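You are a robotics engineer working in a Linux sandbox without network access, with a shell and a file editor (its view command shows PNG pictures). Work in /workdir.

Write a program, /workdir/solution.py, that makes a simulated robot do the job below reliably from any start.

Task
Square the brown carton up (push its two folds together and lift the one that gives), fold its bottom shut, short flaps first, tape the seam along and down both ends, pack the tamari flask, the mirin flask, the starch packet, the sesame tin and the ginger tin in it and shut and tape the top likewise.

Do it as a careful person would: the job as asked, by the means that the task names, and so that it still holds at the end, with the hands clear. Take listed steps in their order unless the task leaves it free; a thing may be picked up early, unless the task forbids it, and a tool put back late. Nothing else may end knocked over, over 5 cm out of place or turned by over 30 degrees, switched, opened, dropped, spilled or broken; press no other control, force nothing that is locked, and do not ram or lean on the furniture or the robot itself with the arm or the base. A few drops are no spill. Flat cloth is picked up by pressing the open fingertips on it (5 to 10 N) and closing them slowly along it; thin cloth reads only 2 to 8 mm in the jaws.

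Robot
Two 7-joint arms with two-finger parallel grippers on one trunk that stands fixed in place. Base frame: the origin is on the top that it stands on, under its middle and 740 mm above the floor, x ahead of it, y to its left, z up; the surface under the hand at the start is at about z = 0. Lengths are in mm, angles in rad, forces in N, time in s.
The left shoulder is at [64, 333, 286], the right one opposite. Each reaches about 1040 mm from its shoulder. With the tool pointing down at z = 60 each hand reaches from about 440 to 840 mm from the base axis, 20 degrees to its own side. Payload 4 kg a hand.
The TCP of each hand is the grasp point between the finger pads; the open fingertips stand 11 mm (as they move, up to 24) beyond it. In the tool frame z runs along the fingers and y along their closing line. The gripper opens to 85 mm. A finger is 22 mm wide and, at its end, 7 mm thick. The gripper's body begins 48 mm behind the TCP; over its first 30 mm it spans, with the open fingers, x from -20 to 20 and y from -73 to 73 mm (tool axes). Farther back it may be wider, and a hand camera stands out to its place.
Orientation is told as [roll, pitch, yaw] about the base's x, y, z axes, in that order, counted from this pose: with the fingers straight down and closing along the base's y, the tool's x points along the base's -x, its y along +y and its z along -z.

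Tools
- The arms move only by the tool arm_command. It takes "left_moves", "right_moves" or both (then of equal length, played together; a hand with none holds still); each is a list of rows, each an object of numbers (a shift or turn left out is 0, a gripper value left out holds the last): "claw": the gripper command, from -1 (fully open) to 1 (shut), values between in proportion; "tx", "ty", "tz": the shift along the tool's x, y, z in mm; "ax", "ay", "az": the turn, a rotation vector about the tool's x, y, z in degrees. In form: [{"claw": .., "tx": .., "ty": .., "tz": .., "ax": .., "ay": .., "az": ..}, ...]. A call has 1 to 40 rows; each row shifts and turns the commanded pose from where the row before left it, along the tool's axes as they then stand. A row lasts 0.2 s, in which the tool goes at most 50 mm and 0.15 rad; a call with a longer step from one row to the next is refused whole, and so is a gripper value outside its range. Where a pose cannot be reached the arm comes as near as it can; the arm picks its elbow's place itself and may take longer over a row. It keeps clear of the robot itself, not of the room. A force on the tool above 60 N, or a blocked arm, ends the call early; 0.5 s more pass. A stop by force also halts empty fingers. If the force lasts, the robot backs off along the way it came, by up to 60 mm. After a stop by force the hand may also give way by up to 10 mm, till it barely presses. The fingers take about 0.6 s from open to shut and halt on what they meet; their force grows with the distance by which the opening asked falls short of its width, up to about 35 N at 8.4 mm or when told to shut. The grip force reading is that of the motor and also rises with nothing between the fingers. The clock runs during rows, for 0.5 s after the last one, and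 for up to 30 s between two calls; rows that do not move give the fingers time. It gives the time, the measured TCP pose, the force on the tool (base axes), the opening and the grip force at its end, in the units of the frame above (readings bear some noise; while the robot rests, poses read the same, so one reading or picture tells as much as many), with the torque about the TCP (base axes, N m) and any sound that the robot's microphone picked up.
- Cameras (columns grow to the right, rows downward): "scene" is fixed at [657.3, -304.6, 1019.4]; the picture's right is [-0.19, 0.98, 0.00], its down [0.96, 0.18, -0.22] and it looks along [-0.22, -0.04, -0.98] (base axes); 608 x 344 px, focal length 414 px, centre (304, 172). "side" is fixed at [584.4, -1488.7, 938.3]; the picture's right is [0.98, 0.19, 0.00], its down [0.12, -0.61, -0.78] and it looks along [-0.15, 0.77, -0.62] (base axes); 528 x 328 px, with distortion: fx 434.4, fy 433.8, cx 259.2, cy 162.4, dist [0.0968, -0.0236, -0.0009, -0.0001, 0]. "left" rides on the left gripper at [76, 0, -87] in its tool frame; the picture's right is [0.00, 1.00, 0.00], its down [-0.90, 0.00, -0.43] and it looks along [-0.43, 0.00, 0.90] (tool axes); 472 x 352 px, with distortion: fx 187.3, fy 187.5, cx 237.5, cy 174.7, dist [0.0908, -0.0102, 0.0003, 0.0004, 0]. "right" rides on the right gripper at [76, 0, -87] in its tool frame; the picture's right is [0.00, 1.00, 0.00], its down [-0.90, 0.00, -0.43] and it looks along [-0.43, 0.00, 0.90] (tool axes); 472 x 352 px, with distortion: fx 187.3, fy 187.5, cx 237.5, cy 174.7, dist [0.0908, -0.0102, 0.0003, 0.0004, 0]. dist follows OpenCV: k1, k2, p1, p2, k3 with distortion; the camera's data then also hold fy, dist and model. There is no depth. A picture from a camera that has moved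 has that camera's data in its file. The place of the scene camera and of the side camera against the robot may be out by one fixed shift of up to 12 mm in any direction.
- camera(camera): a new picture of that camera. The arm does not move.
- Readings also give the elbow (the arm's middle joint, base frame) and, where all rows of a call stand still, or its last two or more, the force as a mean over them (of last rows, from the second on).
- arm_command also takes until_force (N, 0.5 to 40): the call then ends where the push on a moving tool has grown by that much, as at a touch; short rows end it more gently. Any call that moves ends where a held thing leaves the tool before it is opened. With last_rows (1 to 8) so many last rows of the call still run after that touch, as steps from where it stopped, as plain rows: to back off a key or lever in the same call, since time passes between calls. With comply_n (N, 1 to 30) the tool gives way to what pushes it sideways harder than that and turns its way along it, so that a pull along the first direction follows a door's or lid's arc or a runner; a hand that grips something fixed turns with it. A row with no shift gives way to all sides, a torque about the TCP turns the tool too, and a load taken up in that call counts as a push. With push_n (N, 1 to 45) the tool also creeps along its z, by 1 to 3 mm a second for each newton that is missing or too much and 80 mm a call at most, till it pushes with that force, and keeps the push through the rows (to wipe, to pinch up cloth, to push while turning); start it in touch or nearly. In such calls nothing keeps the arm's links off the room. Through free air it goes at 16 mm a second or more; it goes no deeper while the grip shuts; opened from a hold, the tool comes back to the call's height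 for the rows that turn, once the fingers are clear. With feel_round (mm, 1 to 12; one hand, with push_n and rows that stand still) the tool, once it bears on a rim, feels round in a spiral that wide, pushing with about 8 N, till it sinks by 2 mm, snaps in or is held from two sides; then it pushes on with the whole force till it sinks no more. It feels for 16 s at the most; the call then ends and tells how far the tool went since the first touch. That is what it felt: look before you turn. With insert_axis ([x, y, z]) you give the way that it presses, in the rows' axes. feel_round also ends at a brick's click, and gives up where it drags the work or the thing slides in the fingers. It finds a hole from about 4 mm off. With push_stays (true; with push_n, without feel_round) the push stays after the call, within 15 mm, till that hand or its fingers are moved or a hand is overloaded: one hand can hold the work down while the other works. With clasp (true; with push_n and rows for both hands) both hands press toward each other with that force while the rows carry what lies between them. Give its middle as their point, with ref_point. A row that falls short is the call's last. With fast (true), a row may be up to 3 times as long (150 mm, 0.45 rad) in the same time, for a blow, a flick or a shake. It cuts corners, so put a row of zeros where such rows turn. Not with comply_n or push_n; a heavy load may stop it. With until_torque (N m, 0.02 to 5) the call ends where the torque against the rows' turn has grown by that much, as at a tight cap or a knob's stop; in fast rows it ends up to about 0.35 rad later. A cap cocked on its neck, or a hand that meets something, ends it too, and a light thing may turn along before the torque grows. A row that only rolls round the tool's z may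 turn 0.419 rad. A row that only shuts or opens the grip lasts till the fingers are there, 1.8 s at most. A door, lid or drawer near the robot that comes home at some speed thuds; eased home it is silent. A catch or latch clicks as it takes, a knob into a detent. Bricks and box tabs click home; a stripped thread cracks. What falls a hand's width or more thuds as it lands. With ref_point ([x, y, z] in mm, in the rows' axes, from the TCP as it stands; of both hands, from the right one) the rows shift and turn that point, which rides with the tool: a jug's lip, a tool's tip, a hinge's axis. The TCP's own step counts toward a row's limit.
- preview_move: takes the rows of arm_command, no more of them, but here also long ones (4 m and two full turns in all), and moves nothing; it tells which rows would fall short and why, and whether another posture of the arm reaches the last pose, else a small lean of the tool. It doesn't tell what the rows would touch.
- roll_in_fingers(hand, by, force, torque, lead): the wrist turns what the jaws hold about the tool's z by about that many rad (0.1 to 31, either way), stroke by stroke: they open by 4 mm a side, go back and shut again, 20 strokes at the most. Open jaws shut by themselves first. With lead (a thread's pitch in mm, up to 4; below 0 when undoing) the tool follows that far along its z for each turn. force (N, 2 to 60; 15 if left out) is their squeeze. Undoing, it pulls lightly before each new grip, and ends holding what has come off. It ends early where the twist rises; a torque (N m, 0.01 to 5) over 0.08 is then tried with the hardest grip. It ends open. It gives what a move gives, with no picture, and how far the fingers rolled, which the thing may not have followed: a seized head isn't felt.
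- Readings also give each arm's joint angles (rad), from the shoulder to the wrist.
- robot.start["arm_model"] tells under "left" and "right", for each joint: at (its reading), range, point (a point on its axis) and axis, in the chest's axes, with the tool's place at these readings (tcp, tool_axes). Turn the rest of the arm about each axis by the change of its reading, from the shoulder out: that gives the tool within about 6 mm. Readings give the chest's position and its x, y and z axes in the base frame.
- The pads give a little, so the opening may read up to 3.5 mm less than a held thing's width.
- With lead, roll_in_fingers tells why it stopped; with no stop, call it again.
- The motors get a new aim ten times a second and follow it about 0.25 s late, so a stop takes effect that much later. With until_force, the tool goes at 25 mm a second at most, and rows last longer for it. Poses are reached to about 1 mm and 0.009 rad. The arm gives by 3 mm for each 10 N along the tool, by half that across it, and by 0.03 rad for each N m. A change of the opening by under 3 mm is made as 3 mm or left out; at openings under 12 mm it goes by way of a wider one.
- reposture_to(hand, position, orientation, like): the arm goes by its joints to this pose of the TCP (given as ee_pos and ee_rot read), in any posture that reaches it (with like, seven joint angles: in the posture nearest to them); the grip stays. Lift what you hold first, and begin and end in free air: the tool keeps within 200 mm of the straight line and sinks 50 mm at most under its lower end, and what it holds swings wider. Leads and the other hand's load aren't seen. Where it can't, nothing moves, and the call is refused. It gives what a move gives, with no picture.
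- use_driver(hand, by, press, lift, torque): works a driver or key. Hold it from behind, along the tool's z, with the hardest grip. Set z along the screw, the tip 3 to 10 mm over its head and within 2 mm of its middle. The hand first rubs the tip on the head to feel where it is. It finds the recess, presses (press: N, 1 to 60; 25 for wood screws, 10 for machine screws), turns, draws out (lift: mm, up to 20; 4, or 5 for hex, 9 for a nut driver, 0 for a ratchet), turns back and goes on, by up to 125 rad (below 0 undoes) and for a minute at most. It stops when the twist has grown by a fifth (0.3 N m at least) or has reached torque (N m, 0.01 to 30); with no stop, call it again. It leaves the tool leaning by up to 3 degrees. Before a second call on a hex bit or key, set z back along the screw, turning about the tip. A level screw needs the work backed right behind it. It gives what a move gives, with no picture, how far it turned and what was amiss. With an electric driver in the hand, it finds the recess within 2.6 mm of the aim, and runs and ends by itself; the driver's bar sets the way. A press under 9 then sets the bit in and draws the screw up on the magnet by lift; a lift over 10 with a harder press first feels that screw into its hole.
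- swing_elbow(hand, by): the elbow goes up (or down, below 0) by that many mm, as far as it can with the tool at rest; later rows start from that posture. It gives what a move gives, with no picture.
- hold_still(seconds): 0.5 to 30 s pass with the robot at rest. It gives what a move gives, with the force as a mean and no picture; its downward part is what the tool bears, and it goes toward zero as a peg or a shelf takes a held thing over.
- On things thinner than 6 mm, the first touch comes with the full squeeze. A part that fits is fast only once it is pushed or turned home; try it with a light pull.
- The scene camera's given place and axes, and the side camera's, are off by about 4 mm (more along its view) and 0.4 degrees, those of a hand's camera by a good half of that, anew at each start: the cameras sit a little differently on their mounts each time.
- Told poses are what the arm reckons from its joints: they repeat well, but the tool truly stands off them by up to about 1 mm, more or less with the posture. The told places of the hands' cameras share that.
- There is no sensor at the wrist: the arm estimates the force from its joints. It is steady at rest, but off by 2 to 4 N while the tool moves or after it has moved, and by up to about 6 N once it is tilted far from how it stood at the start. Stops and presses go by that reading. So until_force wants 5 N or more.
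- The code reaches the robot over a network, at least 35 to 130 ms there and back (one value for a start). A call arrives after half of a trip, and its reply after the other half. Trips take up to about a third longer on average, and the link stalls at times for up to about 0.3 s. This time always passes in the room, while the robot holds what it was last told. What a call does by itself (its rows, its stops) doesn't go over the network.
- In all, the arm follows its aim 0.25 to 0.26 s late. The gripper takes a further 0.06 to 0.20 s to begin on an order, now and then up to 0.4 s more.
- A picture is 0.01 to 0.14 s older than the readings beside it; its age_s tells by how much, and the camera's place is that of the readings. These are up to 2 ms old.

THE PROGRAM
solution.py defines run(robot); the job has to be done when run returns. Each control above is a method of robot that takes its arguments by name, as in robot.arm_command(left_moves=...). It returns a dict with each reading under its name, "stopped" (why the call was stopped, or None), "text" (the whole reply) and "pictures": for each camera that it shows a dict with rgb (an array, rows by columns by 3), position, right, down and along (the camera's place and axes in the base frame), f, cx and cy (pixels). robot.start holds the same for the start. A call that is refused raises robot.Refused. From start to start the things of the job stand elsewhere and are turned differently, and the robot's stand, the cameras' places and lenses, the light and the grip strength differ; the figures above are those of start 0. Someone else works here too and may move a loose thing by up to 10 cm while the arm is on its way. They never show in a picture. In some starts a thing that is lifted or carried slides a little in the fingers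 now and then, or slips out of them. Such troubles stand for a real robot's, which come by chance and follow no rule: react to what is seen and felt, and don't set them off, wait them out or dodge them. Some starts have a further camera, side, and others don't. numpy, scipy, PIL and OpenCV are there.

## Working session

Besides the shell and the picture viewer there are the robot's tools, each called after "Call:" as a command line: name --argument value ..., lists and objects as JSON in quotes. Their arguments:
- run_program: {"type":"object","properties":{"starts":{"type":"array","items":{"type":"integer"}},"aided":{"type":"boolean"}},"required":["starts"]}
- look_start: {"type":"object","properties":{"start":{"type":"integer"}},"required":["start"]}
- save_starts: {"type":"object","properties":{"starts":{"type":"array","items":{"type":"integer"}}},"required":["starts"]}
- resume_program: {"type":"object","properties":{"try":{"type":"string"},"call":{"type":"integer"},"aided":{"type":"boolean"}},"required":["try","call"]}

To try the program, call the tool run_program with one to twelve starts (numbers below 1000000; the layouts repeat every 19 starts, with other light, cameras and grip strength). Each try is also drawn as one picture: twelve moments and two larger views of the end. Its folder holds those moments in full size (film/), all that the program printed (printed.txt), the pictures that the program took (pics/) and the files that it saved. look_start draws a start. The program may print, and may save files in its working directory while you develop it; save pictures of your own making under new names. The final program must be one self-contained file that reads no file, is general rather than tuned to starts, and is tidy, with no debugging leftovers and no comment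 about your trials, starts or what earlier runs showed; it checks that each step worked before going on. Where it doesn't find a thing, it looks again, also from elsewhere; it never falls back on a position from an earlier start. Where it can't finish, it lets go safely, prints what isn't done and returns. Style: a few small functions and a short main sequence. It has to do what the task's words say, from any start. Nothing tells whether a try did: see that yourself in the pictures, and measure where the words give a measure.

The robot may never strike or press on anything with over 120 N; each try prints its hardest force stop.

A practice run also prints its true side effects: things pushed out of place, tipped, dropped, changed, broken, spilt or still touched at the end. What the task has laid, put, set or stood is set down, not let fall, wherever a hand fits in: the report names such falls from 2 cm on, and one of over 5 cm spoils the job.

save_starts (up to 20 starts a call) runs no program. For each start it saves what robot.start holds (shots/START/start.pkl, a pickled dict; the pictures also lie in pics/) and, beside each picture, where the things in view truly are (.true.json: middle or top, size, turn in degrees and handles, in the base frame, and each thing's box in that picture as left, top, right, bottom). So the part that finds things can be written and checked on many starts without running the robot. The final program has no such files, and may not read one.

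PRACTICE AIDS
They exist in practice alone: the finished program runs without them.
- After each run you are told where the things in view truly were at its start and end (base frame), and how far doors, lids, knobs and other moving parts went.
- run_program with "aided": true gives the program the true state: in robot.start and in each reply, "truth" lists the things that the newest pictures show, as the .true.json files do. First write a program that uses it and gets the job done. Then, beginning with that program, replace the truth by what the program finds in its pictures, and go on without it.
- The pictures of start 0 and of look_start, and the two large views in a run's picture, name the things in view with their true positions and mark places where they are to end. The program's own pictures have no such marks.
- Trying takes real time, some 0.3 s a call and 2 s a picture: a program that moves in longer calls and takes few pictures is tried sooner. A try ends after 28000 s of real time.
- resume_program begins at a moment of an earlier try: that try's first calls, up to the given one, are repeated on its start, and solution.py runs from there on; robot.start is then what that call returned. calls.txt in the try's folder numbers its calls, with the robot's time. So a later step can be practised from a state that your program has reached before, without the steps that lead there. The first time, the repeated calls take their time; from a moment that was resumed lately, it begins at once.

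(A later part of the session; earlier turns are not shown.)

View /workdir/v/all_scene_a.png

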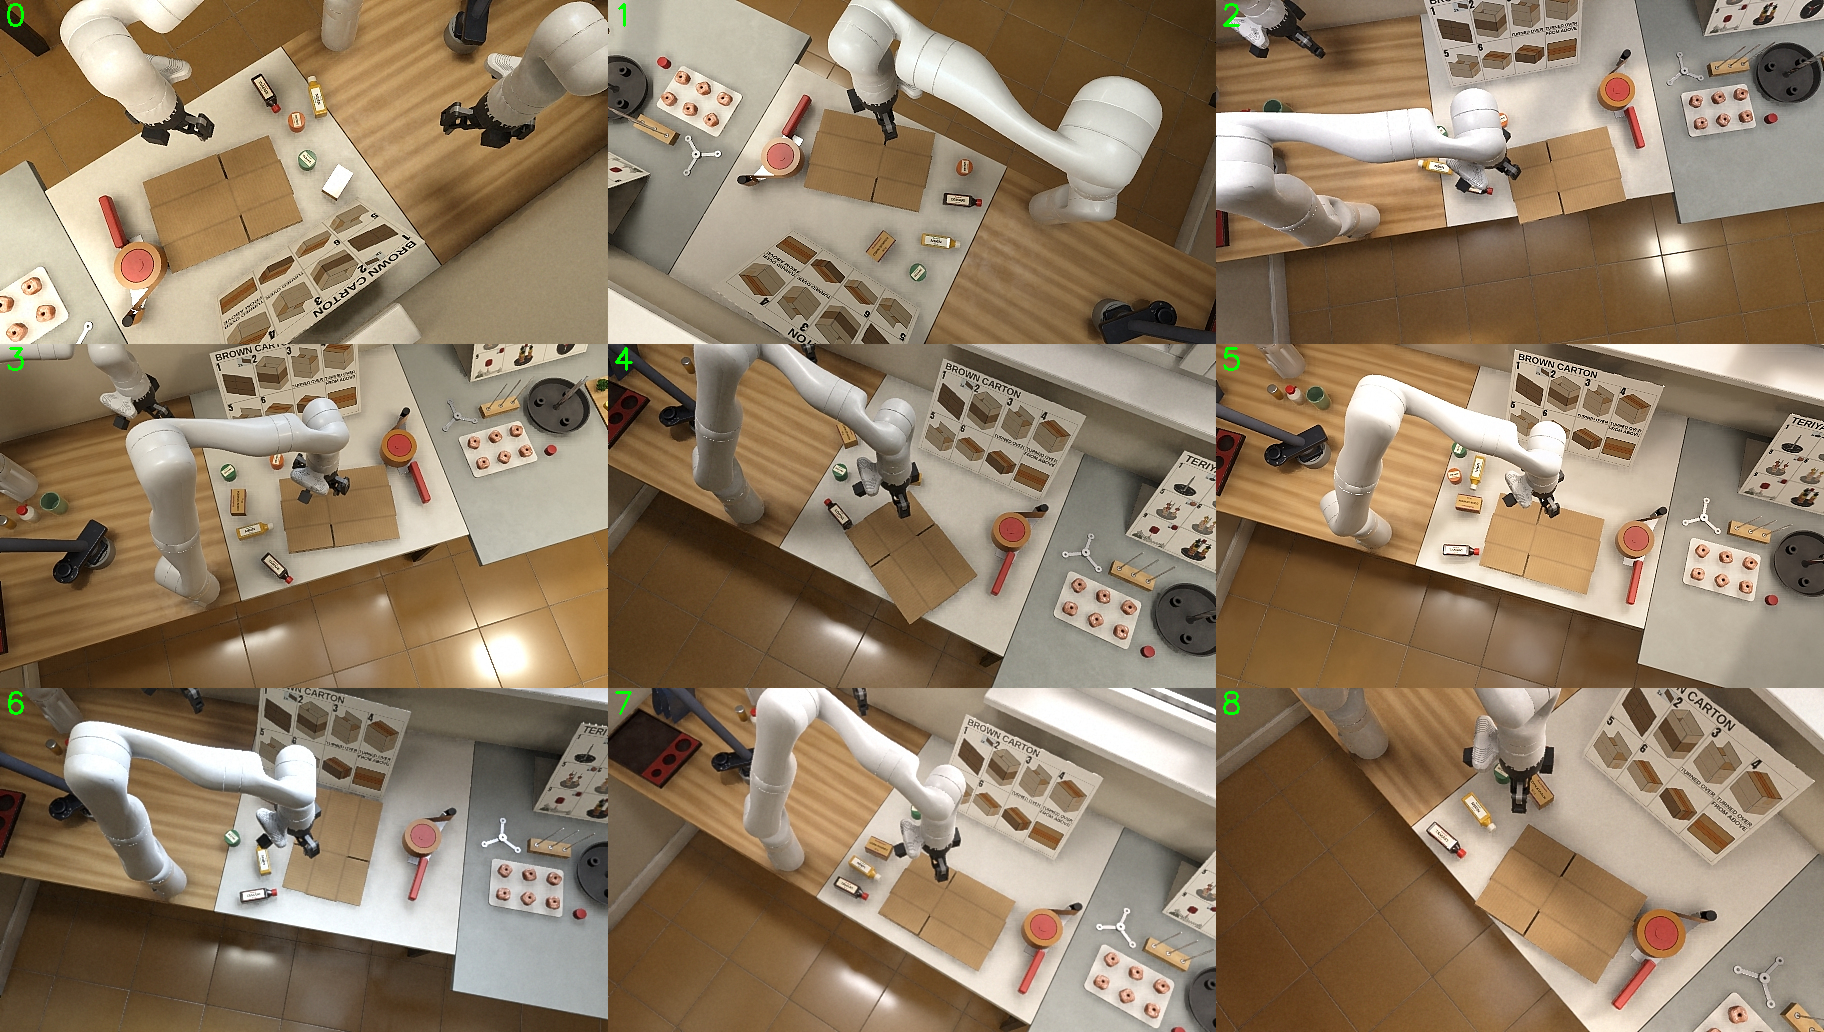

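View /workdir/v/all_scene_b.png

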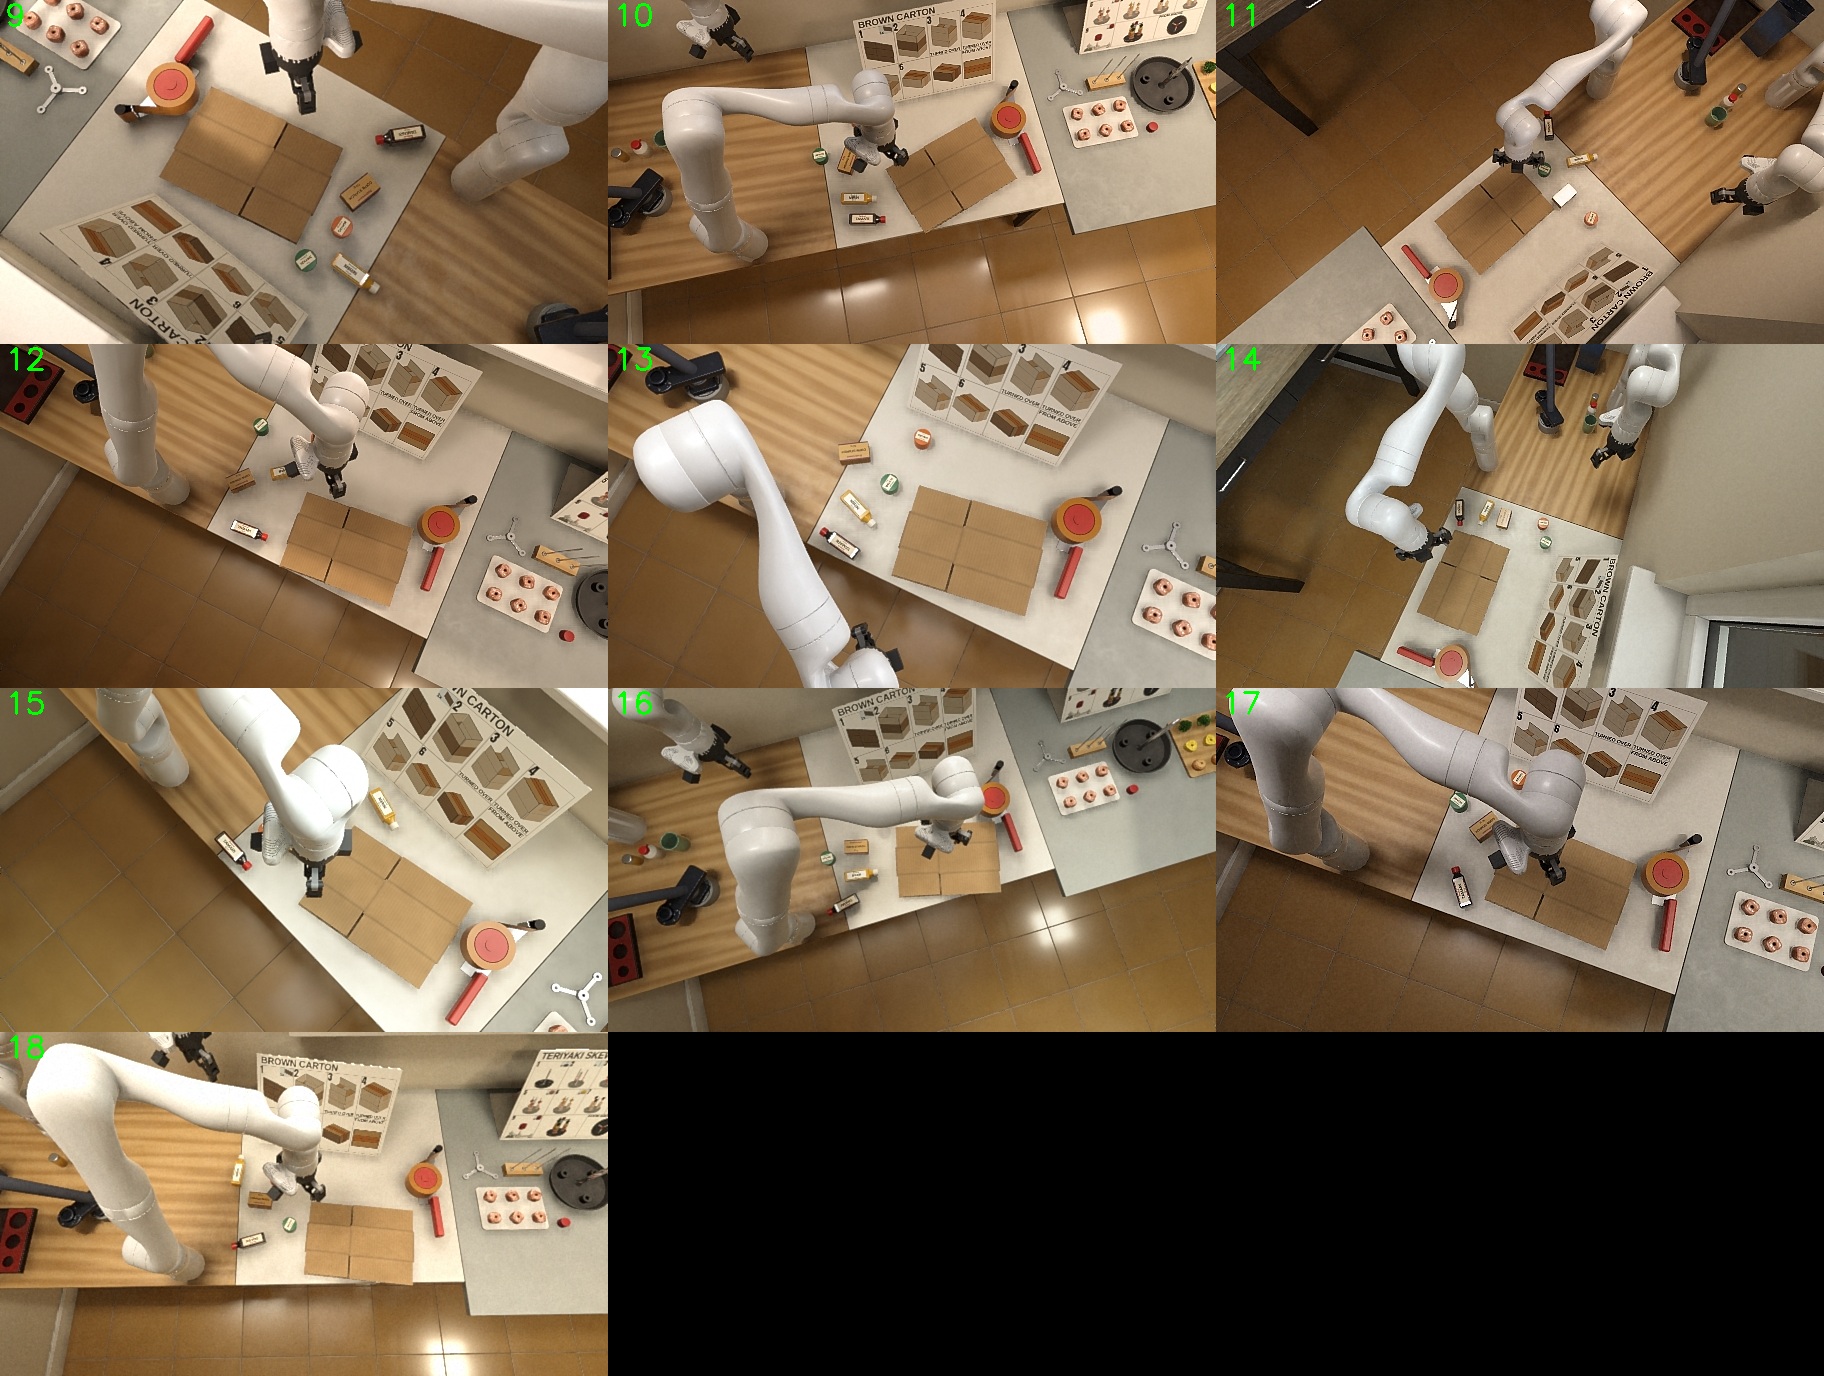

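```bash
cd /workdir; python3 -c "
import json
for s in (0,1,6):
  T={}
  for c in ('scene','side','left','right'):
    d=json.load(open(f'shots/{s}/pics/000_{c}.true.json'))
    print(c,[k for k in d])
    for t in d['things']: T[t['name']]=t
  for t in T.values(): print(t)
"; python3 -c "
import json
for s in range(19):
  T={}
  for c in ('scene','side','left','right'):
    d=json.load(open(f'shots/{s}/pics/000_{c}.true.json'))
    for t in d['things']: T[t['name']]=t
  print(s,[t for n,t in T.items() if 'gun' in n or 'leaf' in n])
"
```

```text
scene ['time_s', 'things']
side ['time_s', 'things']
left ['time_s', 'things']
right ['time_s', 'things']
{'name': 'brown carton', 'centre': [523.0, -475.0, 2.0], 'size': [200.0, 96.0, 4.0], 'yaw': -57.0, 'tilt': 0, 'foot_top_z': [0.0, 4.0]}
{'name': 'tamari flask', 'centre': [268.0, -482.0, 17.0], 'size': [108.0, 33.0, 33.0], 'yaw': 43.0, 'tilt': 0, 'foot_top_z': [0.0, 33.0], 'box': [317, -8, 357, 13]}
{'name': 'brown carton inside', 'top': [488.0, -498.0, 74.0], 'size': [188.0, 128.0], 'yaw': -57.0}
{'name': 'mirin flask', 'centre': [250.0, -356.0, 17.0], 'size': [108.0, 33.0, 33.0], 'yaw': -156.0, 'tilt': 0, 'foot_top_z': [0.0, 33.0], 'box': [420, -15, 452, 0]}
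{'name': 'starch packet', 'centre': [463.0, -264.0, 18.0], 'size': [75.0, 45.0, 36.0], 'yaw': 158.0, 'tilt': 0, 'foot_top_z': [0.0, 36.0], 'box': [400, 94, 489, 155]}
{'name': 'sesame tin', 'centre': [423.0, -347.0, 19.0], 'size': [45.0, 45.0, 38.0], 'yaw': 56.0, 'tilt': 0, 'foot_top_z': [0.0, 38.0], 'box': [369, 83, 423, 119]}
{'name': 'ginger tin', 'centre': [330.0, -392.0, 20.0], 'size': [43.0, 43.0, 40.0], 'yaw': -159.0, 'tilt': 0, 'foot_top_z': [0.0, 40.0], 'box': [360, -8, 422, 48]}
{'name': 'brown carton back bottom flap', 'centre': [528.0, -638.0, 11.0], 'handles': [[523.0, -680.0, 11.0]], 'moves': 'turns', 'axis': [0.54, -0.84, 0.0], 'pivot': [558.0, -618.0, 11.0], 'now': 0.0, 'shut_open': [90.0, 0.0], 'box': [159, 118, 264, 200]}
{'name': 'brown carton front bottom flap', 'centre': [453.0, -520.0, 2.0], 'handles': [[412.0, -508.0, 2.0]], 'moves': 'turns', 'axis': [-0.54, 0.84, 0.0], 'pivot': [483.0, -501.0, 2.0], 'now': 0.0, 'shut_open': [90.0, 0.0], 'box': [219, 65, 323, 150]}
{'name': 'brown carton left bottom flap', 'centre': [440.0, -493.0, 8.0], 'handles': [[429.0, -526.0, 9.0]], 'moves': 'turns', 'axis': [0.54, -0.84, 0.03], 'pivot': [470.0, -473.0, 8.0], 'now': 0.0, 'shut_open': [90.0, 0.0], 'box': [249, 66, 341, 152]}
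{'name': 'brown carton right bottom flap', 'centre': [548.0, -661.0, 4.0], 'handles': [[513.0, -657.0, 3.0]], 'moves': 'turns', 'axis': [-0.54, 0.84, -0.03], 'pivot': [578.0, -642.0, 4.0], 'now': -0.0, 'shut_open': [90.0, 0.0]}
{'name': 'brown carton back wall', 'centre': [599.0, -592.0, 11.0], 'moves': 'turns', 'axis': [-0.84, -0.54, 0.0], 'pivot': [653.0, -676.0, 9.0], 'now': 178.0, 'shut_open': [90.0, 0.0], 'box': [182, 150, 290, 231]}
{'name': 'brown carton left wall', 'centre': [507.0, -449.0, 8.0], 'moves': 'turns', 'axis': [-0.84, -0.54, 0.0], 'pivot': [545.0, -508.0, 9.0], 'now': 2.0, 'shut_open': [90.0, 0.0], 'box': [267, 106, 360, 188]}
{'name': 'brown carton right wall', 'centre': [615.0, -618.0, 4.0], 'moves': 'turns', 'axis': [-0.84, -0.54, 0.0], 'pivot': [577.0, -559.0, 4.0], 'now': 2.0, 'shut_open': [90.0, 0.0]}
{'name': 'brown carton back top flap', 'centre': [669.0, -547.0, 11.0], 'handles': [[692.0, -532.0, 11.0]], 'moves': 'turns', 'axis': [-0.54, 0.84, 0.0], 'pivot': [639.0, -566.0, 11.0], 'now': 0.0, 'shut_open': [90.0, 0.0], 'box': [211, 190, 304, 250]}
{'name': 'brown carton front top flap', 'centre': [594.0, -429.0, 2.0], 'handles': [[617.0, -415.0, 2.0]], 'moves': 'turns', 'axis': [0.54, -0.84, 0.0], 'pivot': [564.0, -449.0, 2.0], 'now': 0.0, 'shut_open': [90.0, 0.0], 'box': [289, 181, 368, 213]}
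scene ['time_s', 'things']
side ['time_s', 'things']
left ['time_s', 'things']
right ['time_s', 'things']
{'name': 'brown carton', 'centre': [427.0, -583.0, 2.0], 'size': [200.0, 96.0, 4.0], 'yaw': -30.0, 'tilt': 0, 'foot_top_z': [0.0, 4.0]}
{'name': 'tamari flask', 'centre': [279.0, -423.0, 17.0], 'size': [108.0, 33.0, 33.0], 'yaw': 156.0, 'tilt': 0, 'foot_top_z': [0.0, 33.0], 'box': [338, -11, 410, 73]}
{'name': 'brown carton inside', 'top': [406.0, -619.0, 74.0], 'size': [188.0, 128.0], 'yaw': -30.0}
{'name': 'mirin flask', 'centre': [372.0, -335.0, 17.0], 'size': [108.0, 33.0, 33.0], 'yaw': 154.0, 'tilt': 0, 'foot_top_z': [0.0, 33.0], 'box': [372, 57, 445, 128]}
{'name': 'starch packet', 'centre': [532.0, -375.0, 18.0], 'size': [75.0, 45.0, 36.0], 'yaw': -147.0, 'tilt': 0, 'foot_top_z': [0.0, 36.0], 'box': [336, 154, 379, 197]}
{'name': 'sesame tin', 'centre': [458.0, -278.0, 19.0], 'size': [45.0, 45.0, 38.0], 'yaw': -152.0, 'tilt': 0, 'foot_top_z': [0.0, 38.0], 'box': [401, 128, 446, 156]}
{'name': 'ginger tin', 'centre': [243.0, -510.0, 20.0], 'size': [43.0, 43.0, 40.0], 'yaw': 68.0, 'tilt': 0, 'foot_top_z': [0.0, 40.0], 'box': [304, -7, 346, 24]}
{'name': 'brown carton left bottom flap', 'centre': [361.0, -636.0, 8.0], 'handles': [[366.0, -671.0, 9.0]], 'moves': 'turns', 'axis': [0.86, -0.51, 0.03], 'pivot': [379.0, -606.0, 8.0], 'now': 0.0, 'shut_open': [90.0, 0.0], 'box': [205, 41, 275, 133]}
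{'name': 'brown carton left wall', 'centre': [402.0, -568.0, 8.0], 'moves': 'turns', 'axis': [-0.51, -0.86, 0.0], 'pivot': [462.0, -603.0, 9.0], 'now': 2.0, 'shut_open': [90.0, 0.0], 'box': [236, 64, 315, 154]}
{'name': 'brown carton front bottom flap', 'centre': [385.0, -655.0, 2.0], 'handles': [[343.0, -662.0, 2.0]], 'moves': 'turns', 'axis': [-0.86, 0.51, 0.0], 'pivot': [403.0, -624.0, 2.0], 'now': 0.0, 'shut_open': [90.0, 0.0], 'box': [202, 40, 240, 133]}
{'name': 'brown carton back bottom flap', 'centre': [505.0, -726.0, 11.0], 'handles': [[520.0, -766.0, 11.0]], 'moves': 'turns', 'axis': [0.86, -0.51, 0.0], 'pivot': [524.0, -695.0, 11.0], 'now': 0.0, 'shut_open': [90.0, 0.0], 'box': [166, 116, 234, 202]}
{'name': 'brown carton back wall', 'centre': [548.0, -654.0, 11.0], 'moves': 'turns', 'axis': [-0.51, -0.86, 0.0], 'pivot': [634.0, -705.0, 9.0], 'now': 178.0, 'shut_open': [90.0, 0.0], 'box': [193, 132, 273, 219]}
{'name': 'brown carton left top flap', 'centre': [442.0, -499.0, 8.0], 'handles': [[456.0, -475.0, 8.0]], 'moves': 'turns', 'axis': [-0.86, 0.51, -0.03], 'pivot': [424.0, -529.0, 8.0], 'now': 0.0, 'shut_open': [90.0, 0.0], 'box': [272, 93, 342, 169]}
{'name': 'brown carton front top flap', 'centre': [470.0, -511.0, 2.0], 'handles': [[484.0, -487.0, 2.0]], 'moves': 'turns', 'axis': [0.86, -0.51, 0.0], 'pivot': [452.0, -541.0, 2.0], 'now': 0.0, 'shut_open': [90.0, 0.0], 'box': [273, 114, 342, 170]}
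{'name': 'brown carton back top flap', 'centre': [591.0, -582.0, 11.0], 'handles': [[604.0, -558.0, 11.0]], 'moves': 'turns', 'axis': [-0.86, 0.51, 0.0], 'pivot': [572.0, -612.0, 11.0], 'now': 0.0, 'shut_open': [90.0, 0.0], 'box': [228, 156, 298, 230]}
{'name': 'red tape gun', 'centre': [701.0, -727.0, 29.0], 'size': [307.0, 125.0, 58.0], 'yaw': 45.0, 'tilt': 0, 'foot_top_z': [0.0, 58.0], 'handles': [[647.0, -805.0, 29.0]], 'box': [141, 200, 237, 288]}
scene ['time_s', 'things']
side ['time_s', 'things']
left ['time_s', 'things']
right ['time_s', 'things']
{'name': 'brown carton', 'centre': [472.0, -557.0, 2.0], 'size': [200.0, 96.0, 4.0], 'yaw': 41.0, 'tilt': 0, 'foot_top_z': [0.0, 4.0]}
{'name': 'tamari flask', 'centre': [251.0, -516.0, 17.0], 'size': [108.0, 33.0, 33.0], 'yaw': -25.0, 'tilt': 0, 'foot_top_z': [0.0, 33.0], 'box': [219, -4, 260, 80]}
{'name': 'brown carton inside', 'top': [500.0, -589.0, 74.0], 'size': [188.0, 128.0], 'yaw': 41.0}
{'name': 'mirin flask', 'centre': [324.0, -426.0, 17.0], 'size': [108.0, 33.0, 33.0], 'yaw': 67.0, 'tilt': 0, 'foot_top_z': [0.0, 33.0], 'box': [254, 69, 312, 109]}
{'name': 'starch packet', 'centre': [461.0, -280.0, 18.0], 'size': [75.0, 45.0, 36.0], 'yaw': -63.0, 'tilt': 0, 'foot_top_z': [0.0, 36.0], 'box': [320, 140, 370, 177]}
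{'name': 'sesame tin', 'centre': [282.0, -327.0, 19.0], 'size': [45.0, 45.0, 38.0], 'yaw': -79.0, 'tilt': 0, 'foot_top_z': [0.0, 38.0], 'box': [326, 44, 365, 78]}
{'name': 'ginger tin', 'centre': [411.0, -368.0, 20.0], 'size': [43.0, 43.0, 40.0], 'yaw': 96.0, 'tilt': 0, 'foot_top_z': [0.0, 40.0], 'box': [294, 125, 321, 149]}
{'name': 'brown carton left top flap', 'centre': [397.0, -516.0, 8.0], 'handles': [[379.0, -496.0, 8.0]], 'moves': 'turns', 'axis': [-0.75, -0.66, -0.03], 'pivot': [421.0, -543.0, 8.0], 'now': 0.0, 'shut_open': [90.0, 0.0], 'box': [203, 92, 269, 162]}
{'name': 'brown carton front top flap', 'centre': [417.0, -494.0, 2.0], 'handles': [[399.0, -473.0, 2.0]], 'moves': 'turns', 'axis': [0.75, 0.66, 0.0], 'pivot': [441.0, -521.0, 2.0], 'now': 0.0, 'shut_open': [90.0, 0.0], 'box': [228, 90, 284, 163]}
{'name': 'brown carton left wall', 'centre': [450.0, -577.0, 8.0], 'moves': 'turns', 'axis': [0.66, -0.75, 0.0], 'pivot': [503.0, -531.0, 9.0], 'now': 2.0, 'shut_open': [90.0, 0.0], 'box': [173, 114, 245, 185]}
{'name': 'brown carton left bottom flap', 'centre': [502.0, -637.0, 8.0], 'handles': [[537.0, -643.0, 9.0]], 'moves': 'turns', 'axis': [0.75, 0.66, 0.03], 'pivot': [479.0, -610.0, 8.0], 'now': 0.0, 'shut_open': [90.0, 0.0], 'box': [155, 144, 216, 201]}
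{'name': 'brown carton back top flap', 'centre': [523.0, -402.0, 11.0], 'handles': [[505.0, -381.0, 11.0]], 'moves': 'turns', 'axis': [-0.75, -0.66, 0.0], 'pivot': [546.0, -429.0, 11.0], 'now': 0.0, 'shut_open': [90.0, 0.0], 'box': [247, 143, 319, 215]}
{'name': 'brown carton front bottom flap', 'centre': [528.0, -620.0, 2.0], 'handles': [[521.0, -662.0, 2.0]], 'moves': 'turns', 'axis': [-0.75, -0.66, 0.0], 'pivot': [504.0, -593.0, 2.0], 'now': 0.0, 'shut_open': [90.0, 0.0], 'box': [154, 163, 217, 202]}
{'name': 'brown carton back wall', 'centre': [578.0, -465.0, 11.0], 'moves': 'turns', 'axis': [0.66, -0.75, 0.0], 'pivot': [653.0, -399.0, 9.0], 'now': 178.0, 'shut_open': [90.0, 0.0], 'box': [216, 162, 295, 234]}
{'name': 'brown carton right top flap', 'centre': [548.0, -385.0, 4.0], 'handles': [[530.0, -364.0, 4.0]], 'moves': 'turns', 'axis': [0.75, 0.66, 0.03], 'pivot': [572.0, -412.0, 4.0], 'now': -0.0, 'shut_open': [90.0, 0.0]}
{'name': 'brown carton back bottom flap', 'centre': [633.0, -528.0, 11.0], 'handles': [[675.0, -527.0, 11.0]], 'moves': 'turns', 'axis': [0.75, 0.66, 0.0], 'pivot': [610.0, -501.0, 11.0], 'now': 0.0, 'shut_open': [90.0, 0.0], 'box': [197, 187, 265, 246]}
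0 []
1 [{'name': 'red tape gun', 'centre': [701.0, -727.0, 29.0], 'size': [307.0, 125.0, 58.0], 'yaw': 45.0, 'tilt': 0, 'foot_top_z': [0.0, 58.0], 'handles': [[647.0, -805.0, 29.0]], 'box': [141, 200, 237, 288]}]
2 []
3 []
4 []
5 []
6 []
7 []
8 [{'name': 'carton leaflet', 'centre': [823.0, -395.0, 133.0], 'size': [420.0, 193.0, 265.0], 'yaw': -40.0, 'tilt': 0, 'foot_top_z': [0.0, 265.0], 'box': [212, 192, 472, 366]}]
9 [{'name': 'carton leaflet', 'centre': [682.0, -237.0, 133.0], 'size': [420.0, 193.0, 265.0], 'yaw': -50.0, 'tilt': 0, 'foot_top_z': [0.0, 265.0], 'box': [257, 163, 497, 368]}]
10 []
11 []
12 []
13 []
14 [{'name': 'red tape gun', 'centre': [710.0, -774.0, 29.0], 'size': [307.0, 125.0, 58.0], 'yaw': 45.0, 'tilt': 0, 'foot_top_z': [0.0, 58.0], 'handles': [[656.0, -853.0, 29.0]], 'box': [105, 218, 215, 312]}]
15 []
16 []
17 []
18 [{'name': 'carton leaflet', 'centre': [706.0, -290.0, 133.0], 'size': [420.0, 193.0, 265.0], 'yaw': -53.0, 'tilt': 0, 'foot_top_z': [0.0, 265.0], 'box': [215, 171, 497, 368]}]
```

Call:
look_start --start 1

```text
t: 0.0
left_ee_pos: [372.4, -53.8, 337.9]
left_ee_rot: [0.0, 0.0, 0.0]
left_force: [0.0, 0.0, 0.0]
left_wrist_torque: [0.0, 0.0, 0.0]
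left_gripper_width: 85.1
left_grip_force: 0.1
left_joint angles: [0.906, 0.443, 0.037, 1.187, -0.016, 1.511, 2.269]
left_elbow: [176.0, 190.9, 665.9]
right_ee_pos: [422.9, -637.7, 316.2]
right_ee_rot: [0.0, 0.0, 0.0]
right_force: [0.0, 0.0, 0.0]
right_wrist_torque: [0.0, 0.0, 0.0]
right_gripper_width: 85.1
right_grip_force: 0.1
right_joint angles: [-0.478, 0.408, 0.358, 1.328, -0.141, 1.428, -2.313]
right_elbow: [207.9, -412.9, 670.9]
chest position: [0.0, 0.1, 285.9]
chest axes: [[1.0, 0.0, 0.0], [0.0, 1.0, 0.0], [0.0, 0.0, 1.0]]
pictures: runs/002_start1/pics/000_scene.png, runs/002_start1/pics/000_right.png, runs/002_start1/pics/000_left.png, runs/002_start1/pics/000_side.png
```

```bash
cd /workdir; python3 -c "
import pickle, cv2, numpy as np
def crop(s,c,box,k):
    d=pickle.load(open(f'shots/{s}/start.pkl','rb'))
    im=d['pictures'][c]['rgb'][:,:,::-1]
    x0,y0,x1,y1=box
    return cv2.resize(im[y0:y1,x0:x1],None,fx=k,fy=k,interpolation=cv2.INTER_CUBIC)
cv2.imwrite('v/c1.png',crop(8,'scene',(350,0,608,200),6))
cv2.imwrite('v/c2.png',crop(15,'scene',(420,200,580,344),7))
"
```

```text
(no output)
```

View /workdir/v/c1.png

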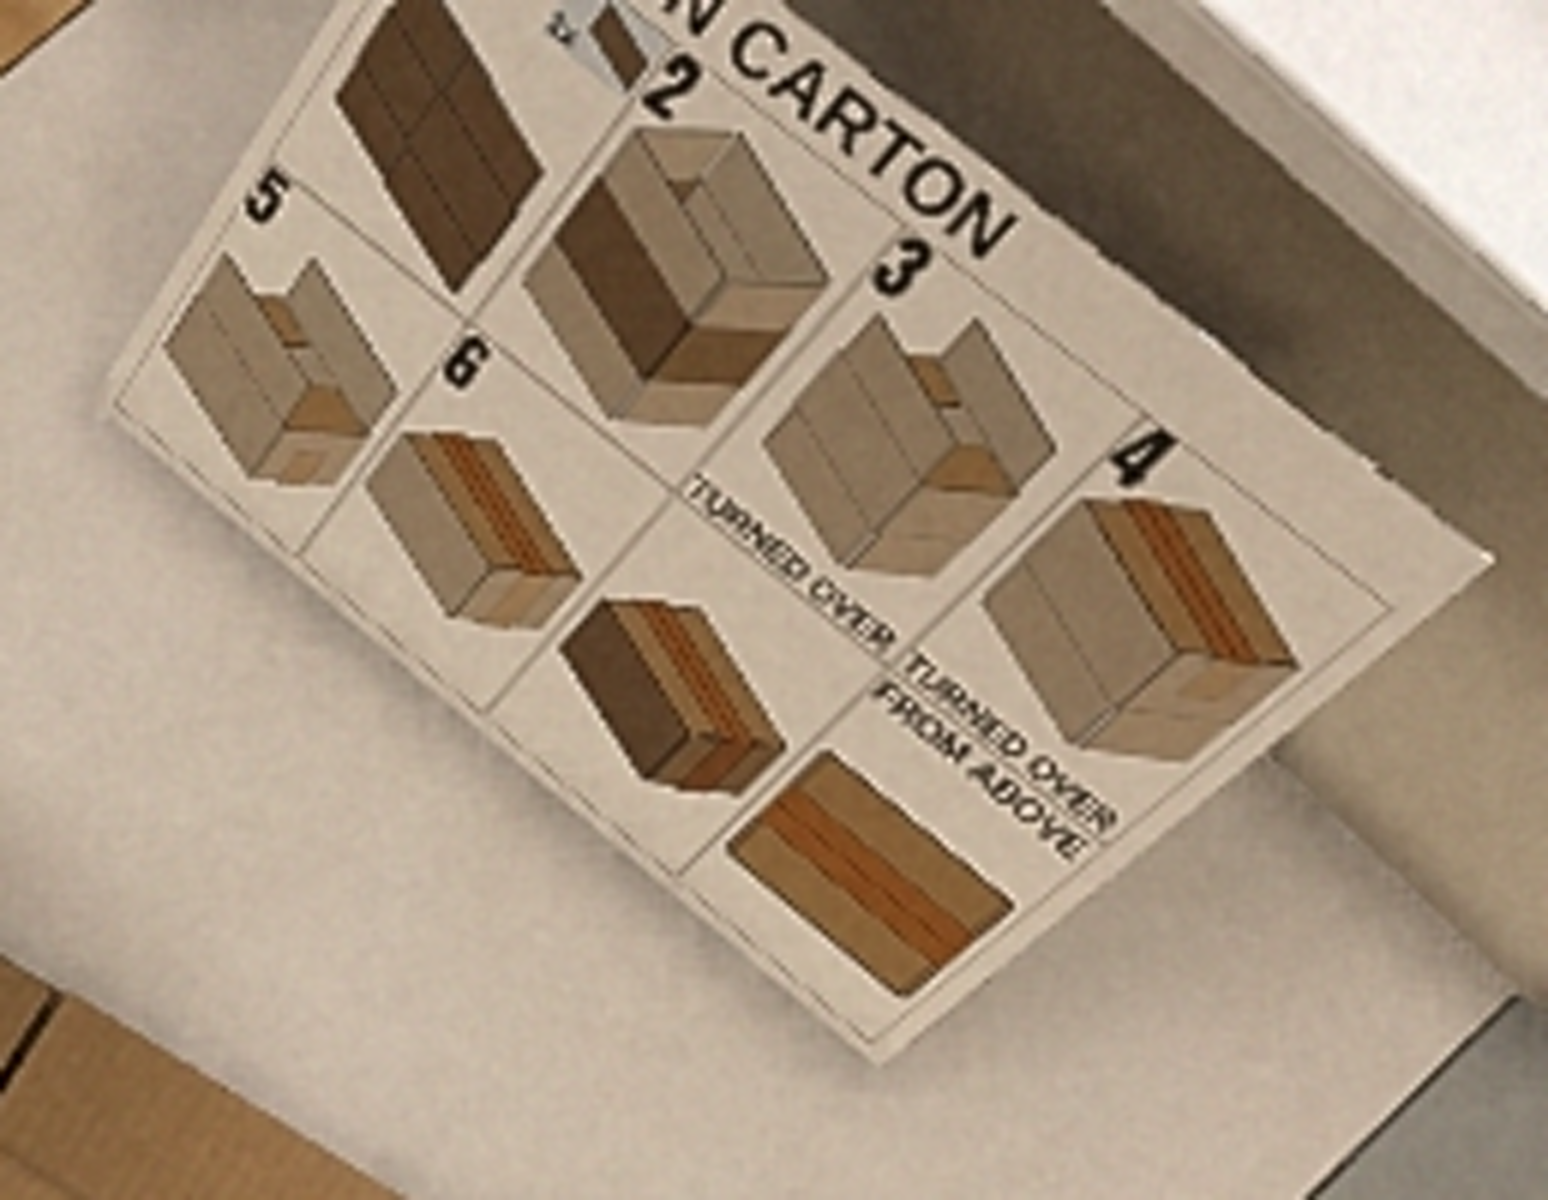

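View /workdir/v/all_side_a.png

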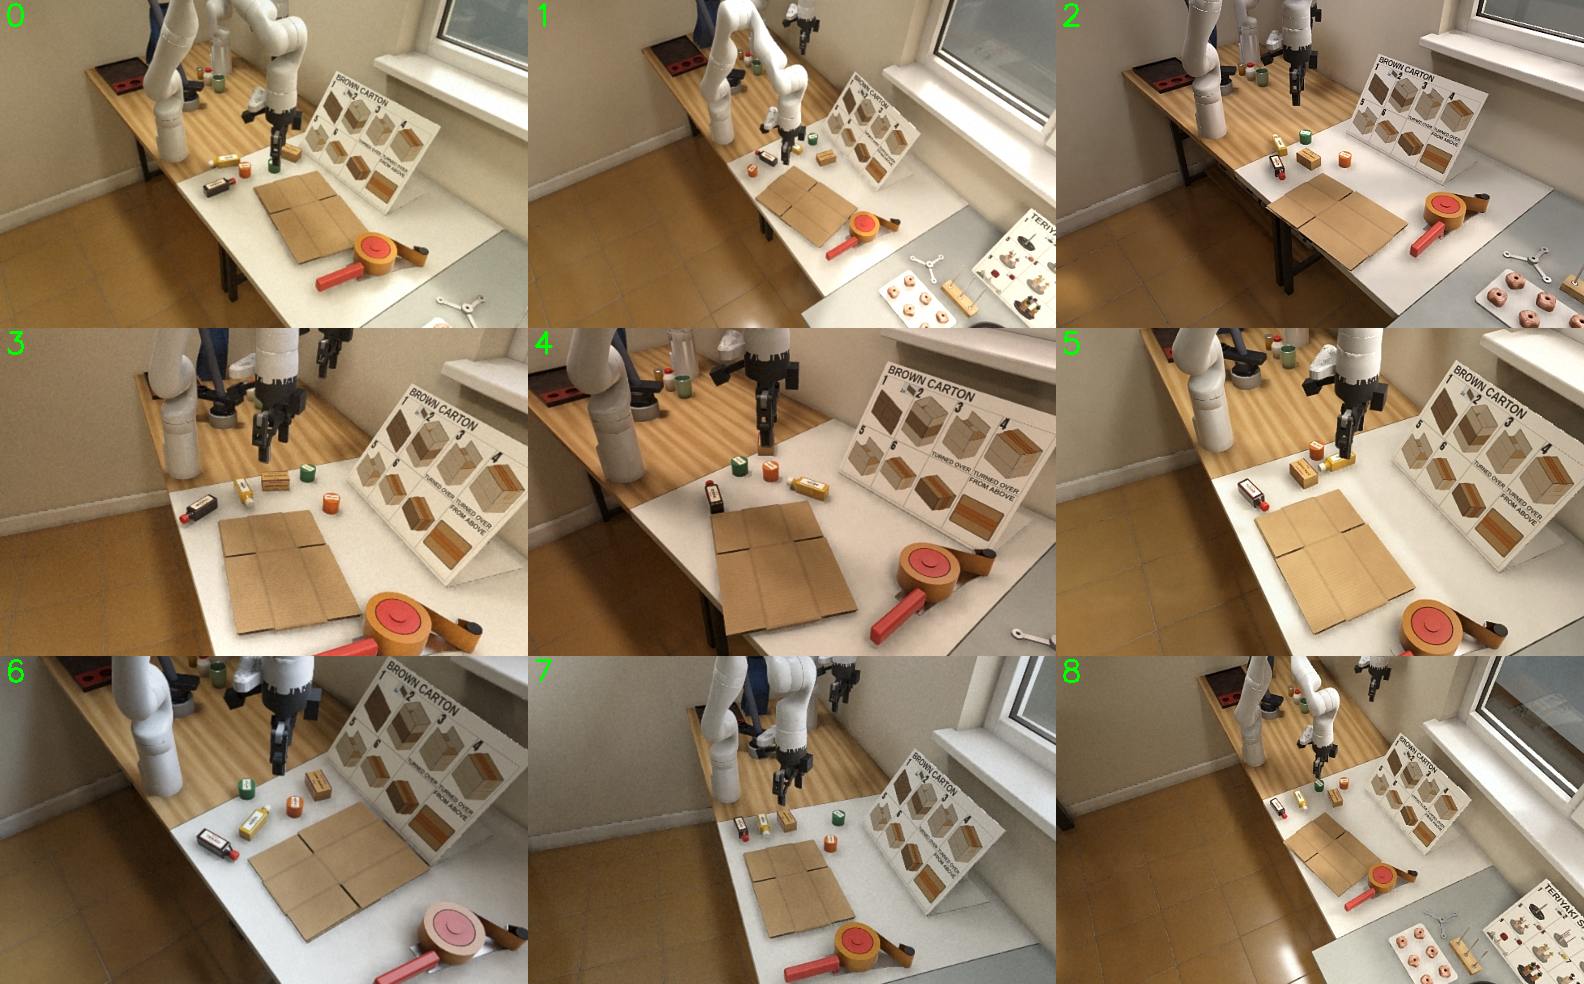

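```bash
cd /workdir; cat > util.py <<'EOF'
import pickle, json, cv2, numpy as np
def start(s): return pickle.load(open(f'/workdir/shots/{s}/start.pkl','rb'))
def truth(s):
    T={}
    for c in ('scene','side','left','right'):
        try:
            for t in json.load(open(f'/workdir/shots/{s}/pics/000_{c}.true.json'))['things']: T[t['name']]=t
        except FileNotFoundError: pass
    return T
def project(p,P):
    P=np.asarray(P,float)-np.asarray(p['position'])
    z=P@np.asarray(p['along']); z=np.where(z<1,np.nan,z)
    x=P@np.asarray(p['right'])/z; y=P@np.asarray(p['down'])/z
    if 'dist' in p:
        k1,k2,p1,p2,k3=p['dist']; r=x*x+y*y
        bad=r>4
        g=1+k1*r+k2*r*r+k3*r**3
        x,y=x*g+2*p1*x*y+p2*(r+2*x*x), y*g+p1*(r+2*y*y)+2*p2*x*y
        x=np.where(bad,np.nan,x)
    return np.stack([p['f']*x+p['cx'],p.get('fy',p['f'])*y+p['cy']],-1)
def ortho(p,x0,x1,y0,y1,z=0,res=2):
    xs=np.arange(x1,x0,-res); ys=np.arange(y1,y0,-res)
    X,Y=np.meshgrid(xs,ys,indexing='ij')
    uv=np.nan_to_num(project(p,np.stack([X,Y,np.full_like(X,z)],-1)),nan=-10).astype(np.float32)
    return cv2.remap(p['rgb'],uv[...,0],uv[...,1],cv2.INTER_CUBIC)
def loadpic(path):
    p=json.load(open(path.replace('.png','.json'))); p['rgb']=cv2.imread(path)[:,:,::-1].copy(); return p
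EOF
python3 -c "
from util import *
ims=[]
for s in (0,3,5,6,14,11):
    d=start(s)
    im=ortho(d['pictures']['scene'],-200,1100,-1100,500,0,2)[:,:,::-1].copy()
    for x in range(-200,1100,200):
        r=int((1100-x)/2); cv2.line(im,(0,r),(800,r),(0,255,0),1); cv2.putText(im,str(x),(0,r-2),0,.5,(0,255,255),1)
    for y in range(-1000,500,200):
        c=int((500-y)/2); cv2.line(im,(c,0),(c,650),(0,255,0),1); cv2.putText(im,str(y),(c,12),0,.5,(0,255,255),1)
    cv2.circle(im,((500-333)//2,(1100-64)//2),735//2,(255,0,0),1)
    cv2.circle(im,((500-333)//2,(1100-64)//2),1000//2,(255,0,0),1)
    cv2.circle(im,((500+333)//2,(1100-64)//2),735//2,(0,0,255),1)
    ims.append(im)
cv2.imwrite('v/c1.png',np.vstack([np.hstack(ims[i:i+2]) for i in (0,2,4)]))
"
```

```text
(no output)
```

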